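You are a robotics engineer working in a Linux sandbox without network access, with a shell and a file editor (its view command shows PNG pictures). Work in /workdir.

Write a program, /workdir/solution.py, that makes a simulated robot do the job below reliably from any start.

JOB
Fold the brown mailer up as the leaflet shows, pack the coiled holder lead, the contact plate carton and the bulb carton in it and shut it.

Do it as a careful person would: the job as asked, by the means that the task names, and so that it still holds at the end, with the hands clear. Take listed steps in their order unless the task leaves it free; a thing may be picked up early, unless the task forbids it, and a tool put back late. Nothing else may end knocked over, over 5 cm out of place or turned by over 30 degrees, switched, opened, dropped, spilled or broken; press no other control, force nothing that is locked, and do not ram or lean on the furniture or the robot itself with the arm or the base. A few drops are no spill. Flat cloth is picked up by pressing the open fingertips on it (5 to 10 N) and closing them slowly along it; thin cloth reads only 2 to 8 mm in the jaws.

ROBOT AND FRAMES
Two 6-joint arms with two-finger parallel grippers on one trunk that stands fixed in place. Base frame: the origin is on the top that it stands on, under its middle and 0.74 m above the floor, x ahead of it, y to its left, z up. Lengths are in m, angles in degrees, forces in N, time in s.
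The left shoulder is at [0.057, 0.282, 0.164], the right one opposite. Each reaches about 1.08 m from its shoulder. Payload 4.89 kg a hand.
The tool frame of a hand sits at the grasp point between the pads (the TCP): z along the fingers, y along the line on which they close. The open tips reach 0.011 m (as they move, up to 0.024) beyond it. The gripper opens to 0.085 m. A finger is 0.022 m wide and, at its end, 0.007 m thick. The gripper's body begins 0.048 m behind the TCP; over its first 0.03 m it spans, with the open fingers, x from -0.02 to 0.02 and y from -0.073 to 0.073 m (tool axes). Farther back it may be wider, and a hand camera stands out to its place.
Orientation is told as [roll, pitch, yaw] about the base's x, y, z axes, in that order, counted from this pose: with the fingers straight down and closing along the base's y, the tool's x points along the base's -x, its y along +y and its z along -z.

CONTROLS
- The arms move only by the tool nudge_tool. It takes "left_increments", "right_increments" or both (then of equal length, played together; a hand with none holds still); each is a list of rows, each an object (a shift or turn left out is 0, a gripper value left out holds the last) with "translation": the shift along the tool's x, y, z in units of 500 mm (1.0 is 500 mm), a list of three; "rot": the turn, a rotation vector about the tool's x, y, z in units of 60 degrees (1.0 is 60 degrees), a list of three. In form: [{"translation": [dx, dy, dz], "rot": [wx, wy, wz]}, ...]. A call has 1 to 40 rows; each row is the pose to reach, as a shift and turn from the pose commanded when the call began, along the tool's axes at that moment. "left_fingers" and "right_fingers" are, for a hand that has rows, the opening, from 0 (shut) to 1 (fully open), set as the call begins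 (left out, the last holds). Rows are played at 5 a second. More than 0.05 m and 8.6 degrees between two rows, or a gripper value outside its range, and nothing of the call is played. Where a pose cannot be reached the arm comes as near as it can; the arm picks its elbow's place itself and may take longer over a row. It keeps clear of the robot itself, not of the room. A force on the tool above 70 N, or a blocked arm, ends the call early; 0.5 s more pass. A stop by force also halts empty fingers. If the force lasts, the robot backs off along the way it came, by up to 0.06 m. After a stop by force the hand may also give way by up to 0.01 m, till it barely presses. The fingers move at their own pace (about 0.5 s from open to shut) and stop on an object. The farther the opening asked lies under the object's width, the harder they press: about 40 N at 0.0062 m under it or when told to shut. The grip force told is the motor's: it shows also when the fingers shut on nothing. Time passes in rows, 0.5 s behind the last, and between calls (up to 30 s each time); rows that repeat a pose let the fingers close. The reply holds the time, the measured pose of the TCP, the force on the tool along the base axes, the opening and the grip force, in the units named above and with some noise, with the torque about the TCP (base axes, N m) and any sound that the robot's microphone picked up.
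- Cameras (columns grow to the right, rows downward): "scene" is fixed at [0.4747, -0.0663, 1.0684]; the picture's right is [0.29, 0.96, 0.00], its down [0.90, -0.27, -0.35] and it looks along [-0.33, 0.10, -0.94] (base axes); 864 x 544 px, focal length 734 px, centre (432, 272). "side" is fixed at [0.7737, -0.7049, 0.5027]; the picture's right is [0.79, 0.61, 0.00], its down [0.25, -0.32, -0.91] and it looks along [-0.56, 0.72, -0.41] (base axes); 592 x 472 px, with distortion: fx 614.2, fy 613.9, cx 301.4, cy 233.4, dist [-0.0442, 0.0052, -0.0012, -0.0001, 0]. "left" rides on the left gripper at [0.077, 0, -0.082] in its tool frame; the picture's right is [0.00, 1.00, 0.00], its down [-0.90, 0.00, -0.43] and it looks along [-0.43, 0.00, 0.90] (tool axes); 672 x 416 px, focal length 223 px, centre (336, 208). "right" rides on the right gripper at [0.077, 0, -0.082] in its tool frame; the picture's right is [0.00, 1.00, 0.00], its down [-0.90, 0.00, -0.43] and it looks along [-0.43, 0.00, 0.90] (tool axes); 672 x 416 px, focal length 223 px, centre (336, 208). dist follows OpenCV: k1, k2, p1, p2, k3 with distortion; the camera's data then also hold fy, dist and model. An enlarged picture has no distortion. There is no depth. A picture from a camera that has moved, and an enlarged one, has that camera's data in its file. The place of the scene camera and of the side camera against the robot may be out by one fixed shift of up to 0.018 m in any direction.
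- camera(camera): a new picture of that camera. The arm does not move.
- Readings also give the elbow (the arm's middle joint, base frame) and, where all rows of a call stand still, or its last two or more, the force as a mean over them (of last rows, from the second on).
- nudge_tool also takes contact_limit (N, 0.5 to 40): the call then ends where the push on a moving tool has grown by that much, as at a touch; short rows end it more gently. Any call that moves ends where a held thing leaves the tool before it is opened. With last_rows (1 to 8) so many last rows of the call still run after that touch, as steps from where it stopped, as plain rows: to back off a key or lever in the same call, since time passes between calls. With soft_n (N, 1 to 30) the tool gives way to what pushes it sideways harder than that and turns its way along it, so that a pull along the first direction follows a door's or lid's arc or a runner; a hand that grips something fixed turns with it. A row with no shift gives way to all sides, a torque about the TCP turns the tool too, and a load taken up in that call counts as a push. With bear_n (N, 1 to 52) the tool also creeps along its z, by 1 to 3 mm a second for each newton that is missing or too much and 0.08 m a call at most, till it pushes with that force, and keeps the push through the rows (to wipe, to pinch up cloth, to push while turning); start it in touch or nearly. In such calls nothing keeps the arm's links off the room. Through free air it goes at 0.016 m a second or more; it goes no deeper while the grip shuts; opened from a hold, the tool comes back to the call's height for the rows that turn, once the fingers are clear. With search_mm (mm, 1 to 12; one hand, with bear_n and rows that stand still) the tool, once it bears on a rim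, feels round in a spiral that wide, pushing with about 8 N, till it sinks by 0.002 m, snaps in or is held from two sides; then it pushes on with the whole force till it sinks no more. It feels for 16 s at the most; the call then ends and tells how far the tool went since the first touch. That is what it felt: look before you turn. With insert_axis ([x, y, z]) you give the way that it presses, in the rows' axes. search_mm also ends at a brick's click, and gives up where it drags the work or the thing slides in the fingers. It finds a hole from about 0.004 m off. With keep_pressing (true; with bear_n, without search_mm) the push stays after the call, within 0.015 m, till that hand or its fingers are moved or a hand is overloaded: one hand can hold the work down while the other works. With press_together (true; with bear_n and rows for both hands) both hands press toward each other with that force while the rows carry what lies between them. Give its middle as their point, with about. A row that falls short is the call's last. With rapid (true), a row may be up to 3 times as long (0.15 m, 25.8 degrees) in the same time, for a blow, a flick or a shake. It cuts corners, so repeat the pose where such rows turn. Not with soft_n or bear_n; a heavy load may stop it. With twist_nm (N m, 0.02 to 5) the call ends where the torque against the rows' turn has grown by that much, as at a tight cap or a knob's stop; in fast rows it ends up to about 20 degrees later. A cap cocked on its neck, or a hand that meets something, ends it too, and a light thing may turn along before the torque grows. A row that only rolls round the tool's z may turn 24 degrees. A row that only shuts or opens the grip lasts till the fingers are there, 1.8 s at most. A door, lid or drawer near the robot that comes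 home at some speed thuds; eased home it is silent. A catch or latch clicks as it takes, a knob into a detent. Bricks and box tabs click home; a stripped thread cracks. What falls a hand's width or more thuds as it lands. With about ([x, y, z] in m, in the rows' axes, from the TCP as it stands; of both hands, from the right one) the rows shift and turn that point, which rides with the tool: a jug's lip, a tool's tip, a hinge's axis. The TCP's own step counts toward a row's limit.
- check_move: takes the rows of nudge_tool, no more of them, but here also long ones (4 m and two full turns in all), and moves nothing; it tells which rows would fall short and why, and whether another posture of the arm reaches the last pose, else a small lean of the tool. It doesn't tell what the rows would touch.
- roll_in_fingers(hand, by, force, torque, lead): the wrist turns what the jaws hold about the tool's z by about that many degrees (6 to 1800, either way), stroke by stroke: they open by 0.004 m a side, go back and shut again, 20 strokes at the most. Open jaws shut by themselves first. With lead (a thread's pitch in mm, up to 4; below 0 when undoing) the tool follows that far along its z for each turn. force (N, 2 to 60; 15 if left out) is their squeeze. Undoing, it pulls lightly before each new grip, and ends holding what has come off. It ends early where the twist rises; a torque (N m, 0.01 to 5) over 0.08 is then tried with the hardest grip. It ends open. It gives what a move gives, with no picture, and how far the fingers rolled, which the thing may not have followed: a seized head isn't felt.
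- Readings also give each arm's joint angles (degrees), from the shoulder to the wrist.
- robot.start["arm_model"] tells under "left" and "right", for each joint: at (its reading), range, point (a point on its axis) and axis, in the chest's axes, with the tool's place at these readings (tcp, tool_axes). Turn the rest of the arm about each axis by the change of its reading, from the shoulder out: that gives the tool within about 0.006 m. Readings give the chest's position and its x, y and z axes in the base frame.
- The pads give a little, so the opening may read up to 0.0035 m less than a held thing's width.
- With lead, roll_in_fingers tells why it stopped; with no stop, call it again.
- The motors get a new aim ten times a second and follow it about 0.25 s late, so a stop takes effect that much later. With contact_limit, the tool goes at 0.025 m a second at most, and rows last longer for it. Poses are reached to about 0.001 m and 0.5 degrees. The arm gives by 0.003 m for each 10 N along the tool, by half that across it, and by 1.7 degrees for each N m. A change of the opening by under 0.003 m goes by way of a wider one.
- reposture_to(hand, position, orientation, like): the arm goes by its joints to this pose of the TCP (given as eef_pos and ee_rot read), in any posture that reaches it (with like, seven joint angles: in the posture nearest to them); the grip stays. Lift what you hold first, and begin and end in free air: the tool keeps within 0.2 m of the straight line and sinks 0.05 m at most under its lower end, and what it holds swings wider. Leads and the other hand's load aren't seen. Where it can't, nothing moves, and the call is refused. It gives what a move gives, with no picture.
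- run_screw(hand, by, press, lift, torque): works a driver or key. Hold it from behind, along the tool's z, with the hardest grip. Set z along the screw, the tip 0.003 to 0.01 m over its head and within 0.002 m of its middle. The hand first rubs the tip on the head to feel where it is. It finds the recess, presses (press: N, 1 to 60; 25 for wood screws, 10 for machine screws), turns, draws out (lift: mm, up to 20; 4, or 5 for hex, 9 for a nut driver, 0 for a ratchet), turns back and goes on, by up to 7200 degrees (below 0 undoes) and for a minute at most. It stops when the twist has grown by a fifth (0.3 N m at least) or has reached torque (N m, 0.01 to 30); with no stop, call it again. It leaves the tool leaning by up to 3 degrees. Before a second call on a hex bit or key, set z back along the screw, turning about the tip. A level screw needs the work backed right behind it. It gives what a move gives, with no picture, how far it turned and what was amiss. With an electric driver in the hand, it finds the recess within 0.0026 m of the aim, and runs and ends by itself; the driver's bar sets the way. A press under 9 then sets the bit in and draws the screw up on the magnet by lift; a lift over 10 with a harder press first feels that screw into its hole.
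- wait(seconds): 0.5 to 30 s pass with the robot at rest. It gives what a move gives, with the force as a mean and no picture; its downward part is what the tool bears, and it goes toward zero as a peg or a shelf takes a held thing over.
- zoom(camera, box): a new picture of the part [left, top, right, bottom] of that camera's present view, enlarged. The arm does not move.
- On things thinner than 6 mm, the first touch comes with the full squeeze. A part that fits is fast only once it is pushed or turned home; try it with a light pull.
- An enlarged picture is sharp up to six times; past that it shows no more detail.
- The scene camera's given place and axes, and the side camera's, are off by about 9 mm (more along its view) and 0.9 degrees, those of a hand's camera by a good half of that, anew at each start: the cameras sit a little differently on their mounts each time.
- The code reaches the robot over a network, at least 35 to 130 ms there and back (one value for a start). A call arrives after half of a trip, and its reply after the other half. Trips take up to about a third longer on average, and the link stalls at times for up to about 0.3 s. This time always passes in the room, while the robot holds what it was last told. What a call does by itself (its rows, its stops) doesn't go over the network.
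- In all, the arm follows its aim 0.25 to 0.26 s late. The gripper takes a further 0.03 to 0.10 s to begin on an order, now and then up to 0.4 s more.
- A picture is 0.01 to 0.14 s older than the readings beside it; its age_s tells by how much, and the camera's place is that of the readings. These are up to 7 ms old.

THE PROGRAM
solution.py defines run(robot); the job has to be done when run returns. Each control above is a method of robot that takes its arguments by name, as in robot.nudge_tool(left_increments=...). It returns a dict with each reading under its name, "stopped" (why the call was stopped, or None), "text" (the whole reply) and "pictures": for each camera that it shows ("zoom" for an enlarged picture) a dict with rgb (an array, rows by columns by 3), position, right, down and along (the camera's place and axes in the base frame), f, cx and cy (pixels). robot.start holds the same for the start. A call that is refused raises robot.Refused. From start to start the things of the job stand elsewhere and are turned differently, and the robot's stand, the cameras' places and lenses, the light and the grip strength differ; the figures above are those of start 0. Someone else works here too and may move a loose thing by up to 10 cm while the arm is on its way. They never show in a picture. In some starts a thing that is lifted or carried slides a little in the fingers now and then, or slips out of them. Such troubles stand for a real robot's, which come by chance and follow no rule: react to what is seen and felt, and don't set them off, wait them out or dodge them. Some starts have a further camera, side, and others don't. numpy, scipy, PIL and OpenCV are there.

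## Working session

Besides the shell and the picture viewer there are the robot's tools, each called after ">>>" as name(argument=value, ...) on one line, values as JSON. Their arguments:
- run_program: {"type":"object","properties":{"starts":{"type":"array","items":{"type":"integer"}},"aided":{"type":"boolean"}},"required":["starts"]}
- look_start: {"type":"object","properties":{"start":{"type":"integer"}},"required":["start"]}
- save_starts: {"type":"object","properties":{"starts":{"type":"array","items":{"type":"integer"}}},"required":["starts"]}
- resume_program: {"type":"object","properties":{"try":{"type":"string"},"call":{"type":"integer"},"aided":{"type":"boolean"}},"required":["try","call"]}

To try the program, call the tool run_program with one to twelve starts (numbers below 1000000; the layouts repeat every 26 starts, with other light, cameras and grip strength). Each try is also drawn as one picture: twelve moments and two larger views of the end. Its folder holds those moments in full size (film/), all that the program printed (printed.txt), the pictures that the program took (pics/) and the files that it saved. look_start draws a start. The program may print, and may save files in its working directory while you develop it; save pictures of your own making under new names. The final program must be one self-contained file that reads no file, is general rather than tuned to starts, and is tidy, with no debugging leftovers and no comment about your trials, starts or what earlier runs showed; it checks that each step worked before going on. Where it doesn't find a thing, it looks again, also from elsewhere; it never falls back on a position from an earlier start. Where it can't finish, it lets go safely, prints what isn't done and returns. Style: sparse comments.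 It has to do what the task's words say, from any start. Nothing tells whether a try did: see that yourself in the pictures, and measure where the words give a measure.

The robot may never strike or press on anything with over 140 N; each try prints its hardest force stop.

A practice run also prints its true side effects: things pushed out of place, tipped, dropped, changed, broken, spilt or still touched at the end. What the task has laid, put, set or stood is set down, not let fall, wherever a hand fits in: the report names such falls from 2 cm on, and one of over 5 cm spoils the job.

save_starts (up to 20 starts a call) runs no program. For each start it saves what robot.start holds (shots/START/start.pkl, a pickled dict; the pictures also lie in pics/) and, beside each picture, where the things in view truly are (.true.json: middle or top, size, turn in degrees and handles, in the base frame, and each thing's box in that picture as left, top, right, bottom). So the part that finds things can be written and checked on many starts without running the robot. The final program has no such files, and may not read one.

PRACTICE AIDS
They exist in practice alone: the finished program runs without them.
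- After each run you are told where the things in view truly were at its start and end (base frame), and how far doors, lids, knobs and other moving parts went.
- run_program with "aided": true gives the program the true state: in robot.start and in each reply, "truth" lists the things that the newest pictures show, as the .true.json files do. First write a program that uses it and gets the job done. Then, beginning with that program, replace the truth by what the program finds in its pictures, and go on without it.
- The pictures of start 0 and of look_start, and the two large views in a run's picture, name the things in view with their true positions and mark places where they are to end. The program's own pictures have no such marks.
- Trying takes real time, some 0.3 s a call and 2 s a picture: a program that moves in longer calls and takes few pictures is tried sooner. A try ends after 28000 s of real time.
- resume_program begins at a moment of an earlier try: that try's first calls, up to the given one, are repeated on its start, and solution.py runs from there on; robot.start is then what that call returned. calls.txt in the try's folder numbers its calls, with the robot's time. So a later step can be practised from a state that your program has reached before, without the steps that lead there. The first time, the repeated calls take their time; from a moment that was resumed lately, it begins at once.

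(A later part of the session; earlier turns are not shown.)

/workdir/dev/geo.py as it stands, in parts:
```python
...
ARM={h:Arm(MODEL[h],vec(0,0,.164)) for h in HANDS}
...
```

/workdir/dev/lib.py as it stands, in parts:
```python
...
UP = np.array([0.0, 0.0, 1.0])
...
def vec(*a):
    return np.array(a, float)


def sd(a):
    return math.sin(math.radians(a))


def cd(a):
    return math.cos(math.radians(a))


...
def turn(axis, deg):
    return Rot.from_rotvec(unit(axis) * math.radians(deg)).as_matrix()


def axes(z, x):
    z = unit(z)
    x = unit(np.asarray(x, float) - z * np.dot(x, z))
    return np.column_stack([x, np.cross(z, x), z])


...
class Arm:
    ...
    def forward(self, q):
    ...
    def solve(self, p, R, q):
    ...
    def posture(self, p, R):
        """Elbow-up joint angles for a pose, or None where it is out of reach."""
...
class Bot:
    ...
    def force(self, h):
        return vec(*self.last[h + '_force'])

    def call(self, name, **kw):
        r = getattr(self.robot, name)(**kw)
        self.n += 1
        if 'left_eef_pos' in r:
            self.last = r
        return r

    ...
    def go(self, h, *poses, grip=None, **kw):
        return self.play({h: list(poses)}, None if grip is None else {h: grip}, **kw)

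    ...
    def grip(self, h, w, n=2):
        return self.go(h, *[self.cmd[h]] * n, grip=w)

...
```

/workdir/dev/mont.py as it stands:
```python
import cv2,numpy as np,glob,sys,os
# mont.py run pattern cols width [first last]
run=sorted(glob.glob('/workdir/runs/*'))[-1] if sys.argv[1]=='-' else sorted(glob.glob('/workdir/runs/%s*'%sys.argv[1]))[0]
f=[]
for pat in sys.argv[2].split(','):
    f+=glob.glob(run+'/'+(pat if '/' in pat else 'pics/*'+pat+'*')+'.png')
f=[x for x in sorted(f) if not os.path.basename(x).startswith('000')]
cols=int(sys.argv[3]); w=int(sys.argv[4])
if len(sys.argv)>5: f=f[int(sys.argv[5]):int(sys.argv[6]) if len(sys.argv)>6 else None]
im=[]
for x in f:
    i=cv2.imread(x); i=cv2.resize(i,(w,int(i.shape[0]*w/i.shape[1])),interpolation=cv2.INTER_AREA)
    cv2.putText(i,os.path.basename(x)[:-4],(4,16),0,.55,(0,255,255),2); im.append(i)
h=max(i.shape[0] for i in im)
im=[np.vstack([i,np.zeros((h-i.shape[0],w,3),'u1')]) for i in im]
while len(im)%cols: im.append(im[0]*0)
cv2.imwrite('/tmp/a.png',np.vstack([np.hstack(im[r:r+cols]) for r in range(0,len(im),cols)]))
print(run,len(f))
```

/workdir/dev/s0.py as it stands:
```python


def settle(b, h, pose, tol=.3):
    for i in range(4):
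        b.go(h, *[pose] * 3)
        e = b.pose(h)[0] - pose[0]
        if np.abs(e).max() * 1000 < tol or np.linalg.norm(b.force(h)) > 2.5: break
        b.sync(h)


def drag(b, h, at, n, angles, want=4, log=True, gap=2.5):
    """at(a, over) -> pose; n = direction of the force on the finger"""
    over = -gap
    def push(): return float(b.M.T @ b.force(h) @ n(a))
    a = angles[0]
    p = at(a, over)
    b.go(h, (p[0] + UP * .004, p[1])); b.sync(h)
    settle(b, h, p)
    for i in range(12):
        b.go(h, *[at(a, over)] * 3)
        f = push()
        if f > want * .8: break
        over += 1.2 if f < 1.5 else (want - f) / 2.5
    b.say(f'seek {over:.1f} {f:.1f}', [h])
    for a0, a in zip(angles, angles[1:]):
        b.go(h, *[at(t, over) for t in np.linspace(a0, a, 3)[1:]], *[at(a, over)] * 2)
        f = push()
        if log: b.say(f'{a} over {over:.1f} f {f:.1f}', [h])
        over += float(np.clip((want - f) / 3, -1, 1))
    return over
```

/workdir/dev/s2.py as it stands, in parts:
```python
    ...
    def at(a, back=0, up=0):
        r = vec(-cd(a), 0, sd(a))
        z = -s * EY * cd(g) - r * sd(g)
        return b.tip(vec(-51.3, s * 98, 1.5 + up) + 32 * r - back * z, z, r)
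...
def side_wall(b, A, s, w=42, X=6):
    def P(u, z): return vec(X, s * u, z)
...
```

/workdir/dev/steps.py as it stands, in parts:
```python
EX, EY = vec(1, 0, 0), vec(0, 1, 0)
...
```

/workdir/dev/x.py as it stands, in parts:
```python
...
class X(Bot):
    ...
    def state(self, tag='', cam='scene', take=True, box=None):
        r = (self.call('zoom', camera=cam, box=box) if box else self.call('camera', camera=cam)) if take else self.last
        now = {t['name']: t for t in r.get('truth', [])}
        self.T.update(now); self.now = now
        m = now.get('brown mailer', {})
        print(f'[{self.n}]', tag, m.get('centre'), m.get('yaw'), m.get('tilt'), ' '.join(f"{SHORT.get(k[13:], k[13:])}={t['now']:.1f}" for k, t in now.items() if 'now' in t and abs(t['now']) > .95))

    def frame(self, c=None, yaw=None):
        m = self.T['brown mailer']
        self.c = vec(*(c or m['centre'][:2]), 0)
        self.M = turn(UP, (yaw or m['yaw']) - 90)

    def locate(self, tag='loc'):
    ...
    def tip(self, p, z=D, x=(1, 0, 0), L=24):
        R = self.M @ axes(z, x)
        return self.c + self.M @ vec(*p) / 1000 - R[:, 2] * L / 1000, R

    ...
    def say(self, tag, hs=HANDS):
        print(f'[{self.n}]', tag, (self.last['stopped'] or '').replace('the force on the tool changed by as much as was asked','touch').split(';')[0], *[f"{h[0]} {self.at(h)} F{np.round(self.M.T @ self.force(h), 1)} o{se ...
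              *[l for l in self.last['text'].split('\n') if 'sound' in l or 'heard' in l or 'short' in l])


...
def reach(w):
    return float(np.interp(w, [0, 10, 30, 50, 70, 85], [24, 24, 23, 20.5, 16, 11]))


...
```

>>> resume_program(try="031_start8", call=44, aided=true)

```text
start 8: the program ran to its end; ended at 196 s after 41 calls; force stops 0; side effects: kit box front is still touched; picture: runs/033_start8/film.png
truly, at the start (base frame, m): brown mailer middle [0.217, -0.008, 0.002], turned 94.0 degrees; coiled holder lead middle [0.235, -0.31, 0.009], turned 139.0 degrees; brown mailer inside top [0.213, -0.008, 0.003], turned 94.0 degrees; contact plate carton middle [0.072, 0.213, 0.01], turned 41.0 degrees; bulb carton middle [0.227, 0.257, 0.014], turned 71.0 degrees; brown mailer left front ear middle [0.302, -0.104, 0.002], turned to -0.0 degrees (shut 90.0, open 0.0); brown mailer front wall middle [0.296, -0.002, 0.002], turned to 0.0 degrees (shut 90.0, open 0.0)
truly, at the end (base frame, m): brown mailer middle [0.29, 0.03, 0.002], turned 179.0 degrees; coiled holder lead middle [0.235, -0.31, 0.009], turned 139.0 degrees; brown mailer inside top [0.29, 0.026, 0.003], turned 179.0 degrees; contact plate carton middle [0.072, 0.213, 0.01], turned 41.0 degrees; bulb carton middle [0.227, 0.257, 0.014], turned 71.0 degrees; brown mailer front wall middle [0.291, 0.082, 0.029], turned to 89.6 degrees (shut 90.0, open 0.0); brown mailer left inner wall middle [0.462, 0.029, -0.001], turned to -0.0 degrees (shut 90.0, open 0.0); brown mailer left wall top middle [0.432, 0.029, 0.0], turned to -0.3 degrees (shut 90.0, open 0.0); brown mailer left outer wall middle [0.401, 0.029, 0.001], turned to -1.6 degrees (shut 90.0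, open 0.0); brown mailer right outer wall middle [0.179, 0.031, 0.002], turned to 0.2 degrees (shut 90.0, open 0.0); brown mailer left front ear middle [0.365, 0.059, 0.028], turned to 102.8 degrees (shut 90.0, open 0.0); brown mailer left back ear middle [0.367, -0.003, 0.03], turned to 95.7 degrees (shut 90.0, open 0.0); brown mailer back wall middle [0.29, -0.025, 0.029], turned to 83.7 degrees (shut 90.0, open 0.0); brown mailer right wall top middle [0.148, 0.031, 0.002], turned to 0.2 degrees (shut 90.0, open 0.0); brown mailer right back ear middle [0.187, -0.026, 0.027], turned to -6.7 degrees (shut 90.0, open 0.0); brown mailer left lid wing middle [0.381, -0.033, 0.106], turned to 1.5 degrees (shut 90.0, open 0.0)
truly, parts that move: brown mailer left front ear turns from 90 (shut) to 0 (open) degrees: -0 at the start, -18.4 to 172 on the way, 102.8 at the end; brown mailer front wall turns from 90 (shut) to 0 (open) degrees: 0 at the start, 0 to 142.8 on the way, 89.6 at the end; brown mailer back wall turns from 90 (shut) to 0 (open) degrees: -0 at the start, -0.1 to 142.4 on the way, 83.7 at the end; brown mailer right outer wall turns from 90 (shut) to 0 (open) degrees: -0 at the start, -0 to 0.2 on the way, 0.2 at the end; brown mailer right back ear turns from 90 (shut) to 0 (open) degrees: 0 at the start, -6.7 to 0.1 on the way, -6.7 at the end; brown mailer left outer wall turns from 90 (shut) to 0 (open) degrees: -0 at the start, -2.3 to 0.3 on the way, -1.6 at the end; brown mailer right front ear turns from 90 (shut) to 0 (open) degrees: -0 at the start, -18.4 to -0 on the way, -7.1 at the end; brown mailer right wall top turns from 90 (shut) to 0 (open) degrees: -0 at the start, -0 to 0.2 on the way, 0.2 at the end
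[1] start [0.289, 0.029, 0.002] 180.0 0 F=85.2 lfe=-7.1 rfe=-7.1
[2] loc [0.289, 0.029, 0.002] 180.0 0 F=85.2 lfe=-7.1 rfe=-7.1
    at 0.289 0.0294 89.79
[6] pinch  r [-83.1 -98.2   1.7] F[-0.1 -0.2 -0.2] o3.2
[7] pinch [0.289, 0.029, 0.002] 180.0 0 lfe=-7.1 F=85.2
[8] roll  r [-71.5 -97.7  28.5] F[ 0.4 -0.5  0.9] o3.2
[9] roll [0.289, 0.031, 0.003] 179.0 2 B=47.1 lfe=-7.1 F=85.0
[10] roll  r [-45.4 -97.8  35.7] F[-0.1 -0.   1.4] o3.2
[11] roll [0.289, 0.031, 0.003] 179.0 2 lfe=-7.1 B=97.7 F=85.0
[12] roll  r [-24.3 -99.7  24.6] F[-3.  -5.7 13.9] o5.6
[13] roll [0.288, 0.03, 0.009] -178.0 6 lbe=-3.1 lo=-2.3 lfe=-7.1 B=137.5 F=84.9
[15] back  r [-52.4 -97.8  33.5] F[0.5 0.  0.4] o3.2
[18] rest [0.288, 0.031, 0.002] 179.0 0 lo=-1.7 lfe=-7.1 B=83.9 F=84.8
[19] loc [0.288, 0.031, 0.002] 179.0 0 lo=-1.7 lfe=-7.1 B=83.9 F=84.8
    at 0.2881 0.0306 89.32
[22] pinch  l [51.3 44.5 26.8] F[2.6 2.5 9.5] o3.2
[23] loc [0.289, 0.031, 0.002] 179.0 0 F=89.7 rfe=-7.1 lo=-1.6 B=82.1 rbe=-6.7
    at 0.2895 0.0306 89.44
[26] ear [0.29, 0.03, 0.002] 179.0 0 lbe=161.4 F=89.5 rfe=-7.1 lo=-1.6 B=73.8 lw=1.4 lfe=-7.1
[30] rest [0.29, 0.03, 0.002] 179.0 0 F=89.4 rfe=-7.1 lo=-1.6 lbe=95.8 lfe=-7.1 lw=1.4 B=73.5 rbe=-6.7
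[32] push [0.29, 0.03, 0.002] 179.0 0 lbe=95.8 F=89.6 lw=1.5 rfe=-7.1 B=91.7 lo=-1.6 rbe=-6.7
[34] rest [0.29, 0.03, 0.002] 179.0 0 F=89.5 rfe=-7.1 lw=1.5 lbe=95.8 B=84.0 lo=-1.6 rbe=-6.7
[37] ear [0.29, 0.03, 0.002] 179.0 0 lfe=171.9 F=89.5 lbe=95.8 lo=-1.6 B=83.7 lw=1.5 rbe=-6.7
[41] rest [0.29, 0.03, 0.002] 179.0 0 F=89.6 lo=-1.6 lfe=102.8 lbe=95.7 B=83.7 rbe=-6.7 lw=1.5
```

```bash
cd /workdir; tail -2 runs/033_start8/calls.txt
cat > dev/e1.py <<'E'


def run(robot):
    b = X(robot)
    b.locate()
    side_wall(b, 'right', -1)
E
dev/mk.sh lib.py model.py x.py s0.py steps.py s2.py e1.py
```

```text
84 195.6 s nudge_tool
85 195.7 s camera
built
```

>>> resume_program(try="033_start8", call=85, aided=true)

```text
start 8: the program crashed; ended at 196 s after 2 calls; force stops 0; side effects: kit box front is still touched; picture: runs/034_start8/film.png
truly, at the start (base frame, m): brown mailer middle [0.217, -0.008, 0.002], turned 94.0 degrees; coiled holder lead middle [0.235, -0.31, 0.009], turned 139.0 degrees; brown mailer inside top [0.213, -0.008, 0.003], turned 94.0 degrees; contact plate carton middle [0.072, 0.213, 0.01], turned 41.0 degrees; bulb carton middle [0.227, 0.257, 0.014], turned 71.0 degrees; brown mailer left front ear middle [0.302, -0.104, 0.002], turned to -0.0 degrees (shut 90.0, open 0.0); brown mailer front wall middle [0.296, -0.002, 0.002], turned to 0.0 degrees (shut 90.0, open 0.0)
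truly, at the end (base frame, m): brown mailer middle [0.29, 0.03, 0.002], turned 179.0 degrees; coiled holder lead middle [0.235, -0.31, 0.009], turned 139.0 degrees; brown mailer inside top [0.29, 0.026, 0.003], turned 179.0 degrees; contact plate carton middle [0.072, 0.213, 0.01], turned 41.0 degrees; bulb carton middle [0.227, 0.257, 0.014], turned 71.0 degrees; brown mailer front wall middle [0.291, 0.082, 0.029], turned to 89.6 degrees (shut 90.0, open 0.0); brown mailer right front ear middle [0.188, 0.085, 0.028], turned to -7.1 degrees (shut 90.0, open 0.0); brown mailer left inner wall middle [0.462, 0.028, -0.001], turned to -0.0 degrees (shut 90.0, open 0.0); brown mailer left wall top middle [0.432, 0.029, 0.0], turned to -0.3 degrees (shut 90.0, open 0.0); brown mailer left outer wall middle [0.401, 0.029, 0.001], turned to -1.6 degrees (shut 90.0, open 0.0); brown mailer right outer wall middle [0.179, 0.031, 0.002], turned to 0.2 degrees (shut 90.0, open 0.0); brown mailer left front ear middle [0.365, 0.059, 0.028], turned to 102.8 degrees (shut 90.0, open 0.0); brown mailer left back ear middle [0.367, -0.003, 0.03], turned to 95.7 degrees (shut 90.0, open 0.0); brown mailer back wall middle [0.29, -0.025, 0.029], turned to 83.7 degrees (shut 90.0, open 0.0); brown mailer right wall top middle [0.148, 0.031, 0.002], turned to 0.2 degrees (shut 90.0, open 0.0); brown mailer right back ear middle [0.187, -0.026, 0.027], turned to -6.7 degrees (shut 90.0, open 0.0)
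truly, parts that move: brown mailer left front ear turns from 90 (shut) to 0 (open) degrees: -0 at the start, -7.1 to 172 on the way, 102.8 at the end; brown mailer front wall turns from 90 (shut) to 0 (open) degrees: 0 at the start, 0 to 89.7 on the way, 89.6 at the end; brown mailer right front ear turns from 90 (shut) to 0 (open) degrees: -7.1 at the start, -7.1 to -7.1 on the way, -7.1 at the end; brown mailer left outer wall turns from 90 (shut) to 0 (open) degrees: 0.3 at the start, -2.3 to 0.3 on the way, -1.6 at the end; brown mailer right outer wall turns from 90 (shut) to 0 (open) degrees: 0.1 at the start, 0.1 to 0.2 on the way, 0.2 at the end; brown mailer back wall turns from 90 (shut) to 0 (open) degrees: 0 at the start, -0.1 to 142.4 on the way, 83.7 at the end; brown mailer left wall top turns from 90 (shut) to 0 (open) degrees: -0 at the start, -0.3 to -0 on the way, -0.3 at the end; brown mailer right wall top turns from 90 (shut) to 0 (open) degrees: -0 at the start, -0 to 0.2 on the way, 0.2 at the end
[1] start [0.29, 0.03, 0.002] 179.0 0 F=89.6 rfe=-7.1 lo=-1.6 lfe=102.8 lbe=95.7 B=83.7 rbe=-6.7
[2] loc [0.29, 0.03, 0.002] 179.0 0 F=89.6 rfe=-7.1 lo=-1.6 lfe=102.8 lbe=95.7 B=83.7 rbe=-6.7
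    at 0.2901 0.0302 89.52
Traceback (most recent call last):
  File "solution.py", line 522, in run
    side_wall(b, 'right', -1)
    ~~~~~~~~~^^^^^^^^^^^^^^^^
  File "solution.py", line 505, in side_wall
    b.go(A, *b.glide(A, (p[0] + o + UP * .12, p[1])), (p[0] + o, p[1]), p, grip=w / 1000)
             ~~~~~~~^^^^^^^^^^^^^^^^^^^^^^^^^^^^^^^^
  File "solution.py", line 174, in glide
    raise RuntimeError(f'{h} cannot reach {p1}')
RuntimeError: right cannot reach [0.54343413 0.03401301 0.07028774]
```

```bash
cd /workdir; python3 - <<'E'
exec(open('dev/geo.py').read())
np.set_printoptions(precision=2)
arm=ARM['right']
for psi in (90,60):
  M=turn(UP,psi)
  for xs in (1,-1):
    q=arm.posture(vec(.35,.03,.1),M@axes(D,(xs,0,0)))
    print('psi',psi,'x',xs)
    for lam,u,z in ((0,79,14),(20,70,55),(45,80,70),(60,90,70),(90,130,50),(90,172,-50),(90,232,-50),(90,232,70)):
        R=M@axes(D*cd(lam)+vec(0,1,0)*sd(lam),(xs,0,0)); p=vec(.29,.03,0)+M@vec(6,-u,z)/1000-R[:,2]*.021
        q=arm.solve(p,R,q); P=arm.forward(q)[2]
        print('  ',lam,u,z,q.round(0),'el',P[2],'w1',P[3],'w2',P[4], arm.posture(p,R) is not None)
E
```

```text
psi 90 x 1
   0 79 14 [ 42.  22. 114. 136.  90. 132.] el [ 0.18 -0.31  0.56] w1 [ 0.38 -0.13  0.28] w2 [ 0.29 -0.03  0.28] True
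   20 70 55 [ 37.  23. 102. 109.  78. 125.] el [ 0.19 -0.31  0.55] w1 [ 0.45 -0.12  0.33] w2 [ 0.37 -0.02  0.33] True
   45 80 70 [ 31.  35.  85.  79.  69. 113.] el [ 0.26 -0.29  0.51] w1 [ 0.56 -0.11  0.32] w2 [ 0.49 -0.    0.32] True
   60 90 70 [ 29.  44.  73.  61.  65. 105.] el [ 0.32 -0.27  0.47] w1 [ 0.62 -0.1   0.28] w2 [0.56 0.01 0.28] True
   90 130 50 [26. 70. 43. 23. 64. 90.] el [ 0.42 -0.24  0.31] w1 [ 0.74 -0.08  0.15] w2 [0.68 0.04 0.15] True
   90 172 -50 [25. 88. 21. 19. 65. 90.] el [ 0.44 -0.24  0.18] w1 [ 0.78 -0.08  0.05] w2 [0.72 0.04 0.05] TrueTraceback (most recent call last):
  File "<stdin>", line 11, in <module>
  File "<string>", line 58, in forward
TypeError: unsupported operand type(s) for -: 'NoneType' and 'float'
```

```bash
cd /workdir; cat >> dev/s2.py <<'E'


def slide(b, h, c, psi):
    p, R = b.cmd[h]
    lp, lR = b.M.T @ (p - b.c), b.M.T @ R
    c0, p0 = b.c.copy(), math.degrees(math.atan2(b.M[1, 0], b.M[0, 0]))
    poses = []
    for s in np.linspace(0, 1, int(abs(psi - p0) / 4) + 6)[1:]:
        b.frame(list(c0[:2] + (vec(*c) - c0[:2]) * s), 90.0001 + p0 + (psi - p0) * s)
        poses.append((b.c + b.M @ lp, b.M @ lR))
    b.go(h, *poses); b.say('moved', [h])
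E
cat > dev/e1.py <<'E'


def run(robot):
    b = X(robot)
    b.locate()
    b.go('right', (b.cmd['right'][0] + vec(.06, -.06, .05), b.cmd['right'][1]))
    slide(b, 'left', (.29, 0), 60)
    b.locate()
    side_wall(b, 'right', -1)
E
dev/mk.sh lib.py model.py x.py s0.py steps.py s2.py e1.py
```

```text
built
```

>>> resume_program(try="033_start8", call=85, aided=true)

```text
start 8: the program ran to its end; ended at 221 s after 32 calls; force stops 0; side effects: kit box front is still touched; picture: runs/035_start8/film.png
truly, at the start (base frame, m): brown mailer middle [0.217, -0.008, 0.002], turned 94.0 degrees; coiled holder lead middle [0.235, -0.31, 0.009], turned 139.0 degrees; brown mailer inside top [0.213, -0.008, 0.003], turned 94.0 degrees; contact plate carton middle [0.072, 0.213, 0.01], turned 41.0 degrees; bulb carton middle [0.227, 0.257, 0.014], turned 71.0 degrees; brown mailer left front ear middle [0.302, -0.104, 0.002], turned to -0.0 degrees (shut 90.0, open 0.0); brown mailer front wall middle [0.296, -0.002, 0.002], turned to 0.0 degrees (shut 90.0, open 0.0)
truly, at the end (base frame, m): brown mailer middle [0.29, 0.0, 0.002], turned 150.0 degrees; coiled holder lead middle [0.235, -0.31, 0.009], turned 139.0 degrees; brown mailer inside top [0.288, -0.004, 0.003], turned 150.0 degrees; contact plate carton middle [0.072, 0.213, 0.01], turned 41.0 degrees; bulb carton middle [0.227, 0.257, 0.014], turned 71.0 degrees; brown mailer front wall middle [0.316, 0.045, 0.029], turned to 89.5 degrees (shut 90.0, open 0.0); brown mailer right front ear middle [0.229, 0.098, 0.028], turned to -7.1 degrees (shut 90.0, open 0.0); brown mailer right outer wall middle [0.194, 0.056, 0.002], turned to 0.5 degrees (shut 90.0, open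 0.0); brown mailer left lid wing middle [0.337, -0.102, 0.106], turned to 1.4 degrees (shut 90.0, open 0.0); brown mailer left wall top middle [0.359, -0.04, 0.058], turned to 73.8 degrees (shut 90.0, open 0.0); brown mailer back wall middle [0.262, -0.048, 0.029], turned to 82.8 degrees (shut 90.0, open 0.0); brown mailer right wall top middle [0.167, 0.071, 0.002], turned to 0.2 degrees (shut 90.0, open 0.0); brown mailer right back ear middle [0.173, 0.002, 0.027], turned to -6.6 degrees (shut 90.0, open 0.0); brown mailer left front ear middle [0.374, -0.015, 0.028], turned to 89.5 degrees (shut 90.0, open 0.0); brown mailer left outer wall middle [0.362, -0.042, 0.029], turned to 89.7 degrees (shut 90.0, open 0.0); brown mailer left inner wall middle [0.356, -0.039, 0.032], turned to 105.1 degrees (shut 90.0, open 0.0)
truly, parts that move: brown mailer left front ear turns from 90 (shut) to 0 (open) degrees: -0 at the start, -0 to 107.6 on the way, 89.5 at the end; brown mailer front wall turns from 90 (shut) to 0 (open) degrees: 0 at the start, 0 to 89.7 on the way, 89.5 at the end; brown mailer right front ear turns from 90 (shut) to 0 (open) degrees: -7.1 at the start, -7.1 to -7.1 on the way, -7.1 at the end; brown mailer left inner wall turns from 90 (shut) to 0 (open) degrees: -0 at the start, -0 to 107.6 on the way, 105.1 at the end; brown mailer left wall top turns from 90 (shut) to 0 (open) degrees: -0.3 at the start, -0.3 to 87.9 on the way, 73.8 at the end; brown mailer left outer wall turns from 90 (shut) to 0 (open) degrees: -1.6 at the start, -1.6 to 91.1 on the way, 89.7 at the end; brown mailer right outer wall turns from 90 (shut) to 0 (open) degrees: 0.2 at the start, 0.2 to 0.5 on the way, 0.5 at the end; brown mailer left back ear turns from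 90 (shut) to 0 (open) degrees: 95.7 at the start, 89.1 to 95.7 on the way, 89.5 at the end
.1 B=82.0 lfe=102.8 rbe=-6.7 lbe=95.7
    at 0.29 -0.0 60.16
[7] up  l [51.6 45.4 26.8] F[ 0.2 -0.7  7.7] o2.8 r [  4.8 -97.   68. ] F[0.1 0.5 0. ] o41.6
[8] up [0.29, 0.0, 0.002] 150.0 0 li=4.7 lt=5.5 F=89.6 lo=85.9 rfe=-7.1 lfe=102.8 lbe=95.6 lw=1.4 B=81.9
[9] up [0.29, 0.0, 0.002] 150.0 0 li=4.7 lt=5.5 F=89.6 lo=85.9 rfe=-7.1 lfe=102.8 lbe=95.6 lw=1.4 B=81.9
[10] r140  l [51.5 45.5 26.8] F[1.  0.7 8.9] o2.8 r [  5.6 -77.9  62.2] F[ 0.8 -3.1  1.8] o41.6
[11] r140 [0.289, 0.0, 0.002] 150.0 0 lt=38.7 li=12.2 F=89.5 lo=91.1 rfe=-7.1 lfe=107.6 lbe=95.6 lw=1.4 B=81.9
[12] r180  l [51.5 45.5 26.8] F[0.1 0.9 8.2] o2.8 r [  6.1 -69.5  49.9] F[ 1.1 -0.2  1.6] o41.6
[13] r180 [0.289, 0.0, 0.002] 150.0 0 lt=78.1 li=10.1 lo=91.0 lfe=107.4 F=89.5 lbe=95.7 rfe=-7.1 lw=1.4 B=81.9
[14] r180 [0.289, 0.0, 0.002] 150.0 0 lt=78.1 li=10.1 lo=91.0 lfe=107.4 F=89.5 lbe=95.7 rfe=-7.1 lw=1.4 B=81.9
[15] down  l [51.5 45.5 26.8] F[0.6 1.8 9.4] o2.8 r [  6.1 -66.6  25.3] F[-0.8  1.5  2.7] o42.0
[16] down [0.289, 0.0, 0.002] 150.0 0 lt=84.9 li=48.6 lo=90.5 lfe=101.3 lbe=95.1 F=89.6 rfe=-7.1 lw=1.4 B=82.4
[17] down  l [51.5 45.5 26.8] F[-0.6  1.1  9.2] o2.8 r [  5.2 -66.   13.8] F[0.3 0.5 0.8] o41.6
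[18] down [0.289, 0.0, 0.002] 150.0 0 li=57.1 lo=90.0 lt=85.9 lfe=97.7 lbe=93.9 F=89.6 rfe=-7.1 B=82.6 lw=1.4
[19] w34  r [  5.6 -69.4  13.3] F[0.2 1.6 0.2] o34.1
[20]  [0.29, -0.001, 0.002] 150.0 0 li=62.8 lo=88.3 lt=87.7 lfe=92.2 lbe=89.1 F=89.6 rfe=-7.1 B=82.8 lw=1.4
[21] w26  r [  5.8 -73.   13.6] F[ 0.9  1.5 -0.6] o26.3
[22]  [0.29, 0.0, 0.002] 150.0 0 li=71.4 lo=88.6 lt=87.9 lfe=90.7 lbe=89.2 F=89.6 rfe=-7.1 B=82.9 lw=1.4
   STOP stopped in row 3 (right hand): the held thing left the tool; the commanded pose is now the measured 
[23] w18 stopped in row 3 (right hand): the held thing left the tool r [  5.7 -76.9  14.5] F[-0.3  0.5  0.2] o18.3
[24]  [0.289, 0.0, 0.002] 150.0 0 li=107.6 lo=89.7 lt=69.9 lfe=89.5 lbe=89.5 F=89.6 rfe=-7.1 lw=1.4 B=82.9
[25] w12  r [  6.1 -79.2  14.4] F[ 1.1  0.9 -0.1] o11.9
[26]  [0.29, 0.0, 0.002] 150.0 0 li=106.0 lo=89.6 lt=70.6 lfe=89.5 lbe=89.6 F=89.5 rfe=-7.1 lw=1.4 B=82.8
[27] shut  r [  5.8 -79.6  14.3] F[ 0.3 -1.   0.5] o9.2
[28]  [0.289, 0.0, 0.002] 150.0 0 li=106.8 lo=90.0 lt=73.5 lfe=89.5 lbe=89.5 F=89.5 rfe=-7.1 lw=1.4 B=82.8
[31] rest [0.29, 0.0, 0.002] 150.0 0 F=89.5 rfe=-7.1 lw=1.4 lt=73.8 B=82.8 rbe=-6.6 lfe=89.5 lo=89.7 li=105.1
[32] rest [0.29, 0.0, 0.002] 150.0 0 F=89.5 rfe=-7.1 lw=1.4 lt=73.8 B=82.8 rbe=-6.6 lfe=89.5 lo=89.7 li=105.1
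```

```bash
cd /workdir; tail -1 runs/035_start8/calls.txt; python3 dev/mont.py - left,right 3 500; grep -i -E "click|sound|heard" runs/035_start8/printed.txt | cut -c1-200
```

```text
117 221.4 s camera
/workdir/runs/035_start8 3
```

View /tmp/a.png

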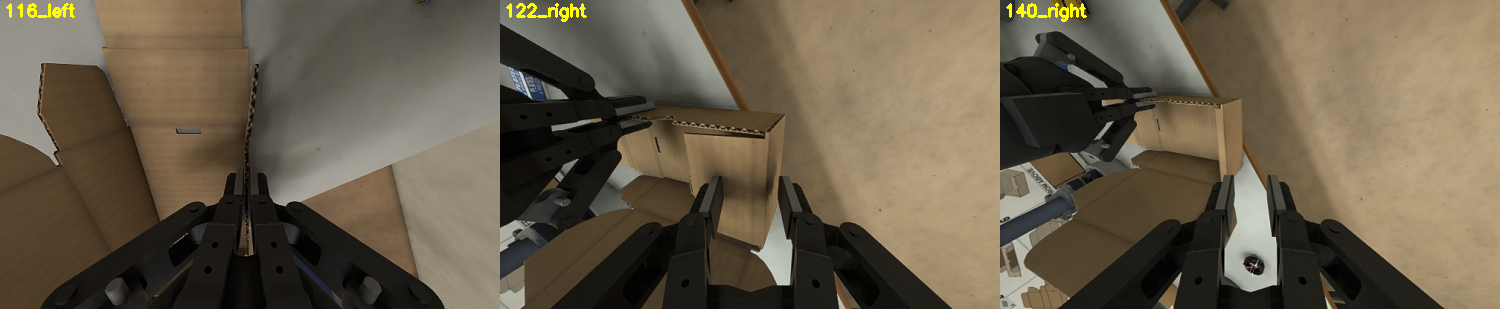

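```bash
cd /workdir; python3 -c "
import cv2
a=cv2.imread('runs/035_start8/film.png'); cv2.imwrite('/tmp/b.png',a[600:])"
```

```text
(no output)
```

View /tmp/b.png

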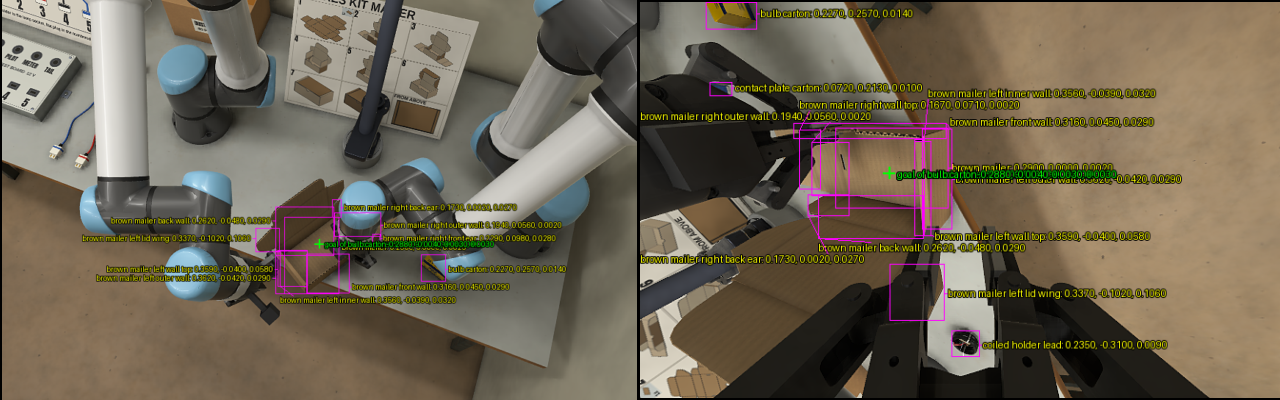

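```bash
cd /workdir; cat > dev/e1.py <<'E'


def run(robot):
    b = X(robot)
    b.locate()
    A, s = 'right', -1
    def txt():
        r = b.last
        print('      ', [k for k in r if not k.startswith(('left', 'right', 'chest'))], [l for l in r['text'].split('truth')[0].split('\n') if l and not l.startswith(('left', 'right', 'chest', 'time'))])
    def hand(u, z, w): return b.tip((6, s * u, z), D, EX, reach(w))
    for v in (30, 22, 14):
        b.go(A, *[hand(85.5 - v / 2, 14, v)] * 3, grip=v / 1000); b.say(f'w{v}', [A]); txt(); b.state()
    b.go(A, *[hand(79.3, 14, 10)] * 4, grip=0); b.say('shut', [A]); txt(); b.state()
    b.go(A, *[hand(79.3, 11, 10)] * 4); b.say('pushdown', [A]); txt(); b.state()
    b.grip(A, .025, 3); b.state()
    b.go(A, hand(79.3, 75, 10)); b.grip(A, 0); b.go(A, hand(79, 62, 0))
    for z in (59, 57, 55):
        b.go(A, *[hand(79, z, 0)] * 3); b.say('press', [A]); txt(); b.state()
    b.go(A, hand(79, 75, 0)); b.state()
E
dev/mk.sh lib.py model.py x.py s0.py steps.py s2.py e1.py
```

```text
built
```

>>> resume_program(try="035_start8", call=103, aided=true)

```text
start 8: the program ran to its end; ended at 228 s after 25 calls; force stops 0; side effects: kit box front is still touched; picture: runs/036_start8/film.png
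truly, at the start (base frame, m): brown mailer middle [0.217, -0.008, 0.002], turned 94.0 degrees; coiled holder lead middle [0.235, -0.31, 0.009], turned 139.0 degrees; brown mailer inside top [0.213, -0.008, 0.003], turned 94.0 degrees; contact plate carton middle [0.072, 0.213, 0.01], turned 41.0 degrees; bulb carton middle [0.227, 0.257, 0.014], turned 71.0 degrees; brown mailer left front ear middle [0.302, -0.104, 0.002], turned to -0.0 degrees (shut 90.0, open 0.0); brown mailer front wall middle [0.296, -0.002, 0.002], turned to 0.0 degrees (shut 90.0, open 0.0)
truly, at the end (base frame, m): brown mailer middle [0.29, -0.001, 0.002], turned 150.0 degrees; coiled holder lead middle [0.235, -0.31, 0.009], turned 139.0 degrees; brown mailer inside top [0.288, -0.004, 0.003], turned 150.0 degrees; bulb carton middle [0.227, 0.257, 0.014], turned 71.0 degrees; brown mailer left inner wall middle [0.37, -0.047, 0.06], turned to 62.6 degrees (shut 90.0, open 0.0); brown mailer front wall middle [0.316, 0.044, 0.029], turned to 89.5 degrees (shut 90.0, open 0.0); brown mailer right front ear middle [0.229, 0.097, 0.028], turned to -7.1 degrees (shut 90.0, open 0.0); brown mailer left wall top middle [0.392, -0.06, 0.047], turned to 47.6 degrees (shut 90.0, open 0.0); brown mailer left lid wing middle [0.338, -0.102, 0.106], turned to 1.4 degrees (shut 90.0, open 0.0); brown mailer left front ear middle [0.374, -0.015, 0.028], turned to 89.3 degrees (shut 90.0, open 0.0); brown mailer left back ear middle [0.343, -0.069, 0.03], turned to 90.1 degrees (shut 90.0, open 0.0); brown mailer left outer wall middle [0.378, -0.051, 0.023], turned to 50.4 degrees (shut 90.0, open 0.0); brown mailer right outer wall middle [0.194, 0.055, 0.002], turned to 0.5 degrees (shut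 90.0, open 0.0); brown mailer lid middle [0.258, -0.056, 0.106], turned to 0.1 degrees (shut 90.0, open 0.0); brown mailer back wall middle [0.263, -0.048, 0.029], turned to 83.1 degrees (shut 90.0, open 0.0); brown mailer right wall top middle [0.167, 0.07, 0.002], turned to 0.2 degrees (shut 90.0, open 0.0)
truly, parts that move: brown mailer left front ear turns from 90 (shut) to 0 (open) degrees: -0 at the start, -0 to 107.6 on the way, 89.3 at the end; brown mailer front wall turns from 90 (shut) to 0 (open) degrees: 0 at the start, 0 to 89.7 on the way, 89.5 at the end; brown mailer right front ear turns from 90 (shut) to 0 (open) degrees: -7.1 at the start, -7.1 to -7.1 on the way, -7.1 at the end; brown mailer left inner wall turns from 90 (shut) to 0 (open) degrees: -0 at the start, -0 to 110.8 on the way, 62.6 at the end; brown mailer left wall top turns from 90 (shut) to 0 (open) degrees: -0.3 at the start, -0.3 to 88.6 on the way, 47.6 at the end; brown mailer left outer wall turns from 90 (shut) to 0 (open) degrees: -1.6 at the start, -1.6 to 91.1 on the way, 50.4 at the end; brown mailer right outer wall turns from 90 (shut) to 0 (open) degrees: 0.2 at the start, 0.2 to 0.6 on the way, 0.5 at the end; brown mailer left back ear turns from 90 (shut) to 0 (open) degrees: 95.7 at the start, 88.2 to 95.7 on the way, 90.1 at the end
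[1] start [0.289, 0.0, 0.002] 150.0 0 li=57.1 lo=90.0 lt=85.9 lfe=97.6 lbe=93.8 F=89.6 rfe=-7.1 B=82.6 lw=1.4
[2] loc [0.289, 0.0, 0.002] 150.0 0 li=57.1 lo=90.0 lt=85.9 lfe=97.6 lbe=93.7 F=89.6 rfe=-7.1 B=82.7 lw=1.4
    at 0.2894 -0.0004 59.96
[3] w30  r [  6.6 -70.8  12.8] F[-0.1  0.  -0.3] o30.4
       ['stopped', 'text', 'time_s', 'truth', 'pictures'] []
[4]  [0.29, 0.0, 0.002] 150.0 0 li=66.4 lo=88.7 lt=88.6 lfe=92.0 lbe=89.8 F=89.6 rfe=-7.1 B=83.0 lw=1.4
[5] w22  r [  6.7 -74.3  13.1] F[-1.   1.1  2.4] o21.4
       ['stopped', 'text', 'time_s', 'truth', 'pictures'] []
[6]  [0.289, 0.0, 0.001] 150.0 0 li=80.3 lo=89.2 lt=84.8 lfe=91.9 lbe=90.3 F=89.6 rfe=-7.1 B=83.3 lw=1.4
[7] w14  r [  6.9 -79.   13.7] F[-0.5 -2.1  2.1] o12.0
       ['stopped', 'text', 'time_s', 'truth', 'pictures'] []
[8]  [0.289, 0.0, 0.001] 150.0 0 li=106.1 lo=89.7 lt=70.6 lfe=89.5 lbe=89.6 F=89.6 rfe=-7.1 lw=1.4 B=83.2
[9] shut  r [  6.7 -80.   13.9] F[-1.7  0.2  6.9] o9.4
       ['stopped', 'text', 'time_s', 'truth', 'pictures'] []
[10]  [0.289, 0.0, 0.002] 150.0 0 li=110.8 lo=90.1 lt=69.3 lfe=89.6 lbe=89.6 F=89.6 rfe=-7.1 lw=1.4 B=83.2
[11] pushdown  r [  6.7 -80.   13.9] F[ 1.4 -2.1  7.8] o9.4
       ['stopped', 'text', 'time_s', 'truth', 'pictures'] []
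[12]  [0.289, 0.0, 0.002] 150.0 0 li=110.6 lo=90.2 lt=69.4 lfe=89.7 lbe=89.7 F=89.7 rfe=-7.1 lw=1.4 B=83.2
[14]  [0.29, -0.001, 0.002] 150.0 0 li=99.8 lo=89.0 lt=68.4 lfe=89.4 lbe=89.3 F=89.6 rfe=-7.1 lw=1.4 B=83.1
[18] press  r [  6.2 -78.8  59.2] F[-0.7  1.   4.8] o0.0
       ['stopped', 'text', 'time_s', 'truth', 'pictures'] []
[19]  [0.29, -0.001, 0.002] 150.0 0 li=68.2 F=89.5 lt=51.3 lfe=89.3 rfe=-7.1 lo=50.4 lbe=89.4 lw=1.4 B=82.7
[20] press  r [  6.3 -78.8  59. ] F[-1.2  0.3  6.6] o0.0
       ['stopped', 'text', 'time_s', 'truth', 'pictures'] []
[21]  [0.29, -0.001, 0.002] 150.0 0 li=68.4 F=89.6 lt=51.3 lfe=89.3 rfe=-7.1 lo=50.3 lbe=89.5 lw=1.4 B=82.9
[22] press  r [  6.6 -78.9  58.3] F[-3.   0.2 13.1] o0.0
       ['stopped', 'text', 'time_s', 'truth', 'pictures'] []
[23]  [0.29, -0.001, 0.002] 150.0 0 li=68.7 F=89.6 lt=51.2 lfe=89.3 rfe=-7.1 lo=50.3 lbe=89.6 lw=1.4 B=83.1
[25]  [0.29, -0.001, 0.002] 150.0 0 li=62.6 F=89.5 rfe=-7.1 lt=47.6 lw=1.4 lfe=89.3 lbe=90.1 lo=50.4 B=83.1
```

```bash
cd /workdir; cat > dev/e1.py <<'E'


def run(robot):
    b = X(robot)
    b.locate()
    A, s = 'right', -1
    def txt(tag):
        r = b.last
        t = [l for l in r['text'].split('truth')[0].split('\n') if l and not l.startswith(('left', 'right', 'chest', 'time'))]
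        z, F, o, g = b.at(A), np.round(b.M.T @ b.force(A), 1), r[A + '_opening'] * 1000, r[A + '_grip_force']
        n = {t['name']: t for t in b.call('camera', camera='scene')['truth']}
        print(tag, z, F, round(o, 1), g, t, [n.get('brown mailer left ' + k, {}).get('now') for k in ('outer wall', 'wall top', 'inner wall')])
    def hand(u, z, w): return b.tip((6, s * u, z), D, EX, reach(w))
    for v in (30, 22, 14):
        b.go(A, *[hand(85.5 - v / 2, 14, v)] * 3, grip=v / 1000)
    txt('w14')
    b.go(A, *[hand(79.6, 14, 10)] * 4, grip=.0095); txt('w9.5')
    for z in (10, 6, 4):
        b.go(A, *[hand(79.6, z, 10)] * 4); txt(f'z{z}')
    b.go(A, *[hand(79.6, 22, 10)] * 4); txt('z22')
    b.go(A, *[hand(79.6, 22, 10)] * 4, grip=.0065); txt('w6.5')
    for z in (18, 14, 10, 6):
        b.go(A, *[hand(79.6, z, 10)] * 4); txt(f'z{z}')
    b.grip(A, .012); b.go(A, *[hand(79.6, 30, 10)] * 4); txt('z30')
    b.grip(A, 0, 3); txt('shut')
    for z in (25, 20, 15, 12):
        b.go(A, *[hand(79.6, z, 10)] * 4); txt(f'z{z}')
    b.grip(A, .03, 3); txt('open')
E
dev/mk.sh lib.py model.py x.py s0.py steps.py s2.py e1.py
```

```text
built
```

>>> resume_program(try="035_start8", call=103, aided=true)

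```text
start 8: the program crashed; ended at 242 s after 40 calls; force stops 0; side effects: kit box front is still touched; picture: runs/037_start8/film.png
truly, at the start (base frame, m): brown mailer middle [0.217, -0.008, 0.002], turned 94.0 degrees; coiled holder lead middle [0.235, -0.31, 0.009], turned 139.0 degrees; brown mailer inside top [0.213, -0.008, 0.003], turned 94.0 degrees; contact plate carton middle [0.072, 0.213, 0.01], turned 41.0 degrees; bulb carton middle [0.227, 0.257, 0.014], turned 71.0 degrees; brown mailer left front ear middle [0.302, -0.104, 0.002], turned to -0.0 degrees (shut 90.0, open 0.0); brown mailer front wall middle [0.296, -0.002, 0.002], turned to 0.0 degrees (shut 90.0, open 0.0)
truly, at the end (base frame, m): brown mailer middle [0.29, -0.001, 0.003], turned 150.0 degrees; coiled holder lead middle [0.235, -0.31, 0.009], turned 139.0 degrees; brown mailer inside top [0.288, -0.004, 0.004], turned 150.0 degrees; bulb carton middle [0.227, 0.257, 0.014], turned 71.0 degrees; brown mailer left wall top middle [0.359, -0.04, 0.059], turned to 81.5 degrees (shut 90.0, open 0.0); brown mailer left inner wall middle [0.356, -0.039, 0.033], turned to 97.6 degrees (shut 90.0, open 0.0); brown mailer left outer wall middle [0.362, -0.042, 0.032], turned to 89.5 degrees (shut 90.0, open 0.0); brown mailer left front ear middle [0.374, -0.015, 0.03], turned to 89.4 degrees (shut 90.0, open 0.0); brown mailer left back ear middle [0.343, -0.068, 0.033], turned to 89.5 degrees (shut 90.0, open 0.0); brown mailer front wall middle [0.316, 0.044, 0.03], turned to 90.0 degrees (shut 90.0, open 0.0); brown mailer right front ear middle [0.229, 0.098, 0.027], turned to -7.0 degrees (shut 90.0, open 0.0); brown mailer left lid wing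 middle [0.337, -0.1, 0.109], turned to 1.4 degrees (shut 90.0, open 0.0); brown mailer right outer wall middle [0.194, 0.055, 0.002], turned to 1.0 degrees (shut 90.0, open 0.0); brown mailer back wall middle [0.262, -0.048, 0.031], turned to 83.2 degrees (shut 90.0, open 0.0); brown mailer right wall top middle [0.167, 0.071, 0.002], turned to 0.3 degrees (shut 90.0, open 0.0); brown mailer lid middle [0.257, -0.054, 0.108], turned to 0.2 degrees (shut 90.0, open 0.0)
truly, parts that move: brown mailer left front ear turns from 90 (shut) to 0 (open) degrees: -0 at the start, -0 to 97.7 on the way, 89.4 at the end; brown mailer front wall turns from 90 (shut) to 0 (open) degrees: 0 at the start, 0 to 91.4 on the way, 90 at the end; brown mailer left inner wall turns from 90 (shut) to 0 (open) degrees: 57.1 at the start, 57.1 to 108.7 on the way, 97.6 at the end; brown mailer left outer wall turns from 90 (shut) to 0 (open) degrees: 90 at the start, 88.7 to 90.1 on the way, 89.5 at the end; brown mailer left wall top turns from 90 (shut) to 0 (open) degrees: 85.9 at the start, 70.6 to 88.6 on the way, 81.5 at the end; brown mailer left back ear turns from 90 (shut) to 0 (open) degrees: 93.9 at the start, 89.4 to 93.9 on the way, 89.5 at the end; brown mailer right front ear turns from 90 (shut) to 0 (open) degrees: -7.1 at the start, -7.1 to -7 on the way, -7 at the end; brown mailer back wall turns from 90 (shut) to 0 (open) degrees: 82.6 at the start, 82.6 to 83.3 on the way, 83.2 at the end
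79.4, 101.0]
   STOP stopped in row 3 (right hand): the held thing left the tool; the commanded pose is now the measured 
z6 [  6.5 -79.9   7.8] [ 0.3 -0.7 -1.2] 9.5 4.5 ['heard: click', 'stopped in row 3 (right hand): the held thing left the tool; the commanded pose is now the measured one'] [89.6, 80.8, 99.6]
z4 [  6.8 -79.9   7.5] [ 1.9 -0.4  5. ] 9.4 4.8 [] [89.8, 80.8, 99.6]
z22 [  5.6 -81.7  19.9] [ 1.1 -3.5 -8. ] 10.8 6.7 [] [89.6, 80.7, 99.6]
w6.5 [  5.5 -81.9  20.3] [ 0.  -3.4 -3.1] 10.0 22.9 [] [89.6, 80.7, 99.7]
z18 [  6.3 -81.2  17. ] [-0.1 -2.2 -1.2] 9.8 22.7 [] [89.6, 80.8, 99.6]
z14 [  6.5 -80.6  14.5] [ 0.7 -1.2 -0.3] 9.8 22.0 [] [89.6, 81.0, 99.5]
z10 [  7.  -80.   11.7] [-1.3 -2.1  1.8] 9.1 21.4 [] [89.7, 81.1, 99.3]
z6 [  7.1 -79.7   9.5] [0.4 1.3 6.8] 9.1 21.6 [] [90.0, 81.2, 99.3]
z30 [  5.7 -79.6  30.7] [-0.3  0.1  0.9] 12.4 0.1 [] [89.5, 80.6, 98.6]
shut [  5.6 -80.   30.4] [-0.7 -0.5 -0.1] 9.6 42.7 [] [89.6, 82.0, 98.5]
z25 [  5.8 -80.   27.3] [-0.  -0.9  3.9] 9.6 42.2 [] [90.0, 82.3, 98.2]
z20 [  6.5 -80.3  26.6] [-2.9  0.9 12.6] 9.6 42.8 [] [90.0, 82.4, 98.1]
z15 [  6.7 -80.3  26.5] [-6.4  1.7 25.8] 9.6 42.7 [] [90.1, 82.5, 98.0]
z12 [  6.9 -80.5  26.5] [-5.9  3.2 32.6] 9.6 42.6 [] [90.0, 82.6, 97.9]
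Traceback (most recent call last):
  File "solution.py", line 555, in run
    b.grip(A, .03, 3); txt('open')
    ~~~~~~^^^^^^^^^^^
  File "solution.py", line 178, in grip
    return self.go(h, *[self.cmd[h]] * n, grip=w)
           ~~~~~~~^^^^^^^^^^^^^^^^^^^^^^^^^^^^^^^
  File "solution.py", line 164, in go
    return self.play({h: list(poses)}, None if grip is None else {h: grip}, **kw)
           ~~~~~~~~~^^^^^^^^^^^^^^^^^^^^^^^^^^^^^^^^^^^^^^^^^^^^^^^^^^^^^^^^^^^^^
  File "solution.py", line 154, in play
    raise RuntimeError(f'{h} short by {miss:.3f} ' + r['text'].split('truth')[0][:400])
RuntimeError: right short by 0.015 time_s: 242.1
left_eef_pos: [0.2762, 0.0676, 0.0513]
left_ee_rot: [-0.5, -0.1, -30.1]
left_force: [0.8, -0.8, 1.3]
left_mean force: [0.45, 0.14, 1.58]
left_moment: [0.04, -0.01, 0.01]
left_opening: 0.0029
left_grip_force: 37.4
left_joint angles: [39.3, 4.3, 0.0, 134.5, 138.9, 89.6, 9.2]
left_elbow: [0.0802, 0.3929, 0.5902]
right_eef_pos: [0.3619, -0.0354, 0.0514]
right_ee_rot: [0.2, 1.0, -119.8]
r
```

```bash
cd /workdir; head -12 runs/037_start8/printed.txt | cut -c1-250
```

```text
[1] start [0.289, 0.0, 0.002] 150.0 0 li=57.1 lo=90.0 lt=85.9 lfe=97.6 lbe=93.8 F=89.6 rfe=-7.1 B=82.6 lw=1.4
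[2] loc [0.289, 0.0, 0.002] 150.0 0 li=57.1 lo=90.0 lt=85.9 lfe=97.6 lbe=93.7 F=89.6 rfe=-7.1 B=82.7 lw=1.4
    at 0.2894 -0.0004 59.9
w14 [  6.9 -78.9  13.9] [-2.7 -0.6  5.3] 12.4 4.1 [] [89.6, 70.6, 105.6]
w9.5 [  6.7 -80.   14.1] [ 2.2 -2.3  2.5] 9.3 4.4 [] [89.9, 71.4, 108.7]
z10 [  6.9 -80.1  11.5] [-0.9 -0.6  6.5] 9.5 5.0 [] [89.7, 79.4, 101.0]
   STOP stopped in row 3 (right hand): the held thing left the tool; the commanded pose is now the measured 
z6 [  6.5 -79.9   7.8] [ 0.3 -0.7 -1.2] 9.5 4.5 ['heard: click', 'stopped in row 3 (right hand): the held thing left the tool; the commanded pose is now the measured one'] [89.6, 80.8, 99.6]
z4 [  6.8 -79.9   7.5] [ 1.9 -0.4  5. ] 9.4 4.8 [] [89.8, 80.8, 99.6]
z22 [  5.6 -81.7  19.9] [ 1.1 -3.5 -8. ] 10.8 6.7 [] [89.6, 80.7, 99.6]
w6.5 [  5.5 -81.9  20.3] [ 0.  -3.4 -3.1] 10.0 22.9 [] [89.6, 80.7, 99.7]
z18 [  6.3 -81.2  17. ] [-0.1 -2.2 -1.2] 9.8 22.7 [] [89.6, 80.8, 99.6]
```

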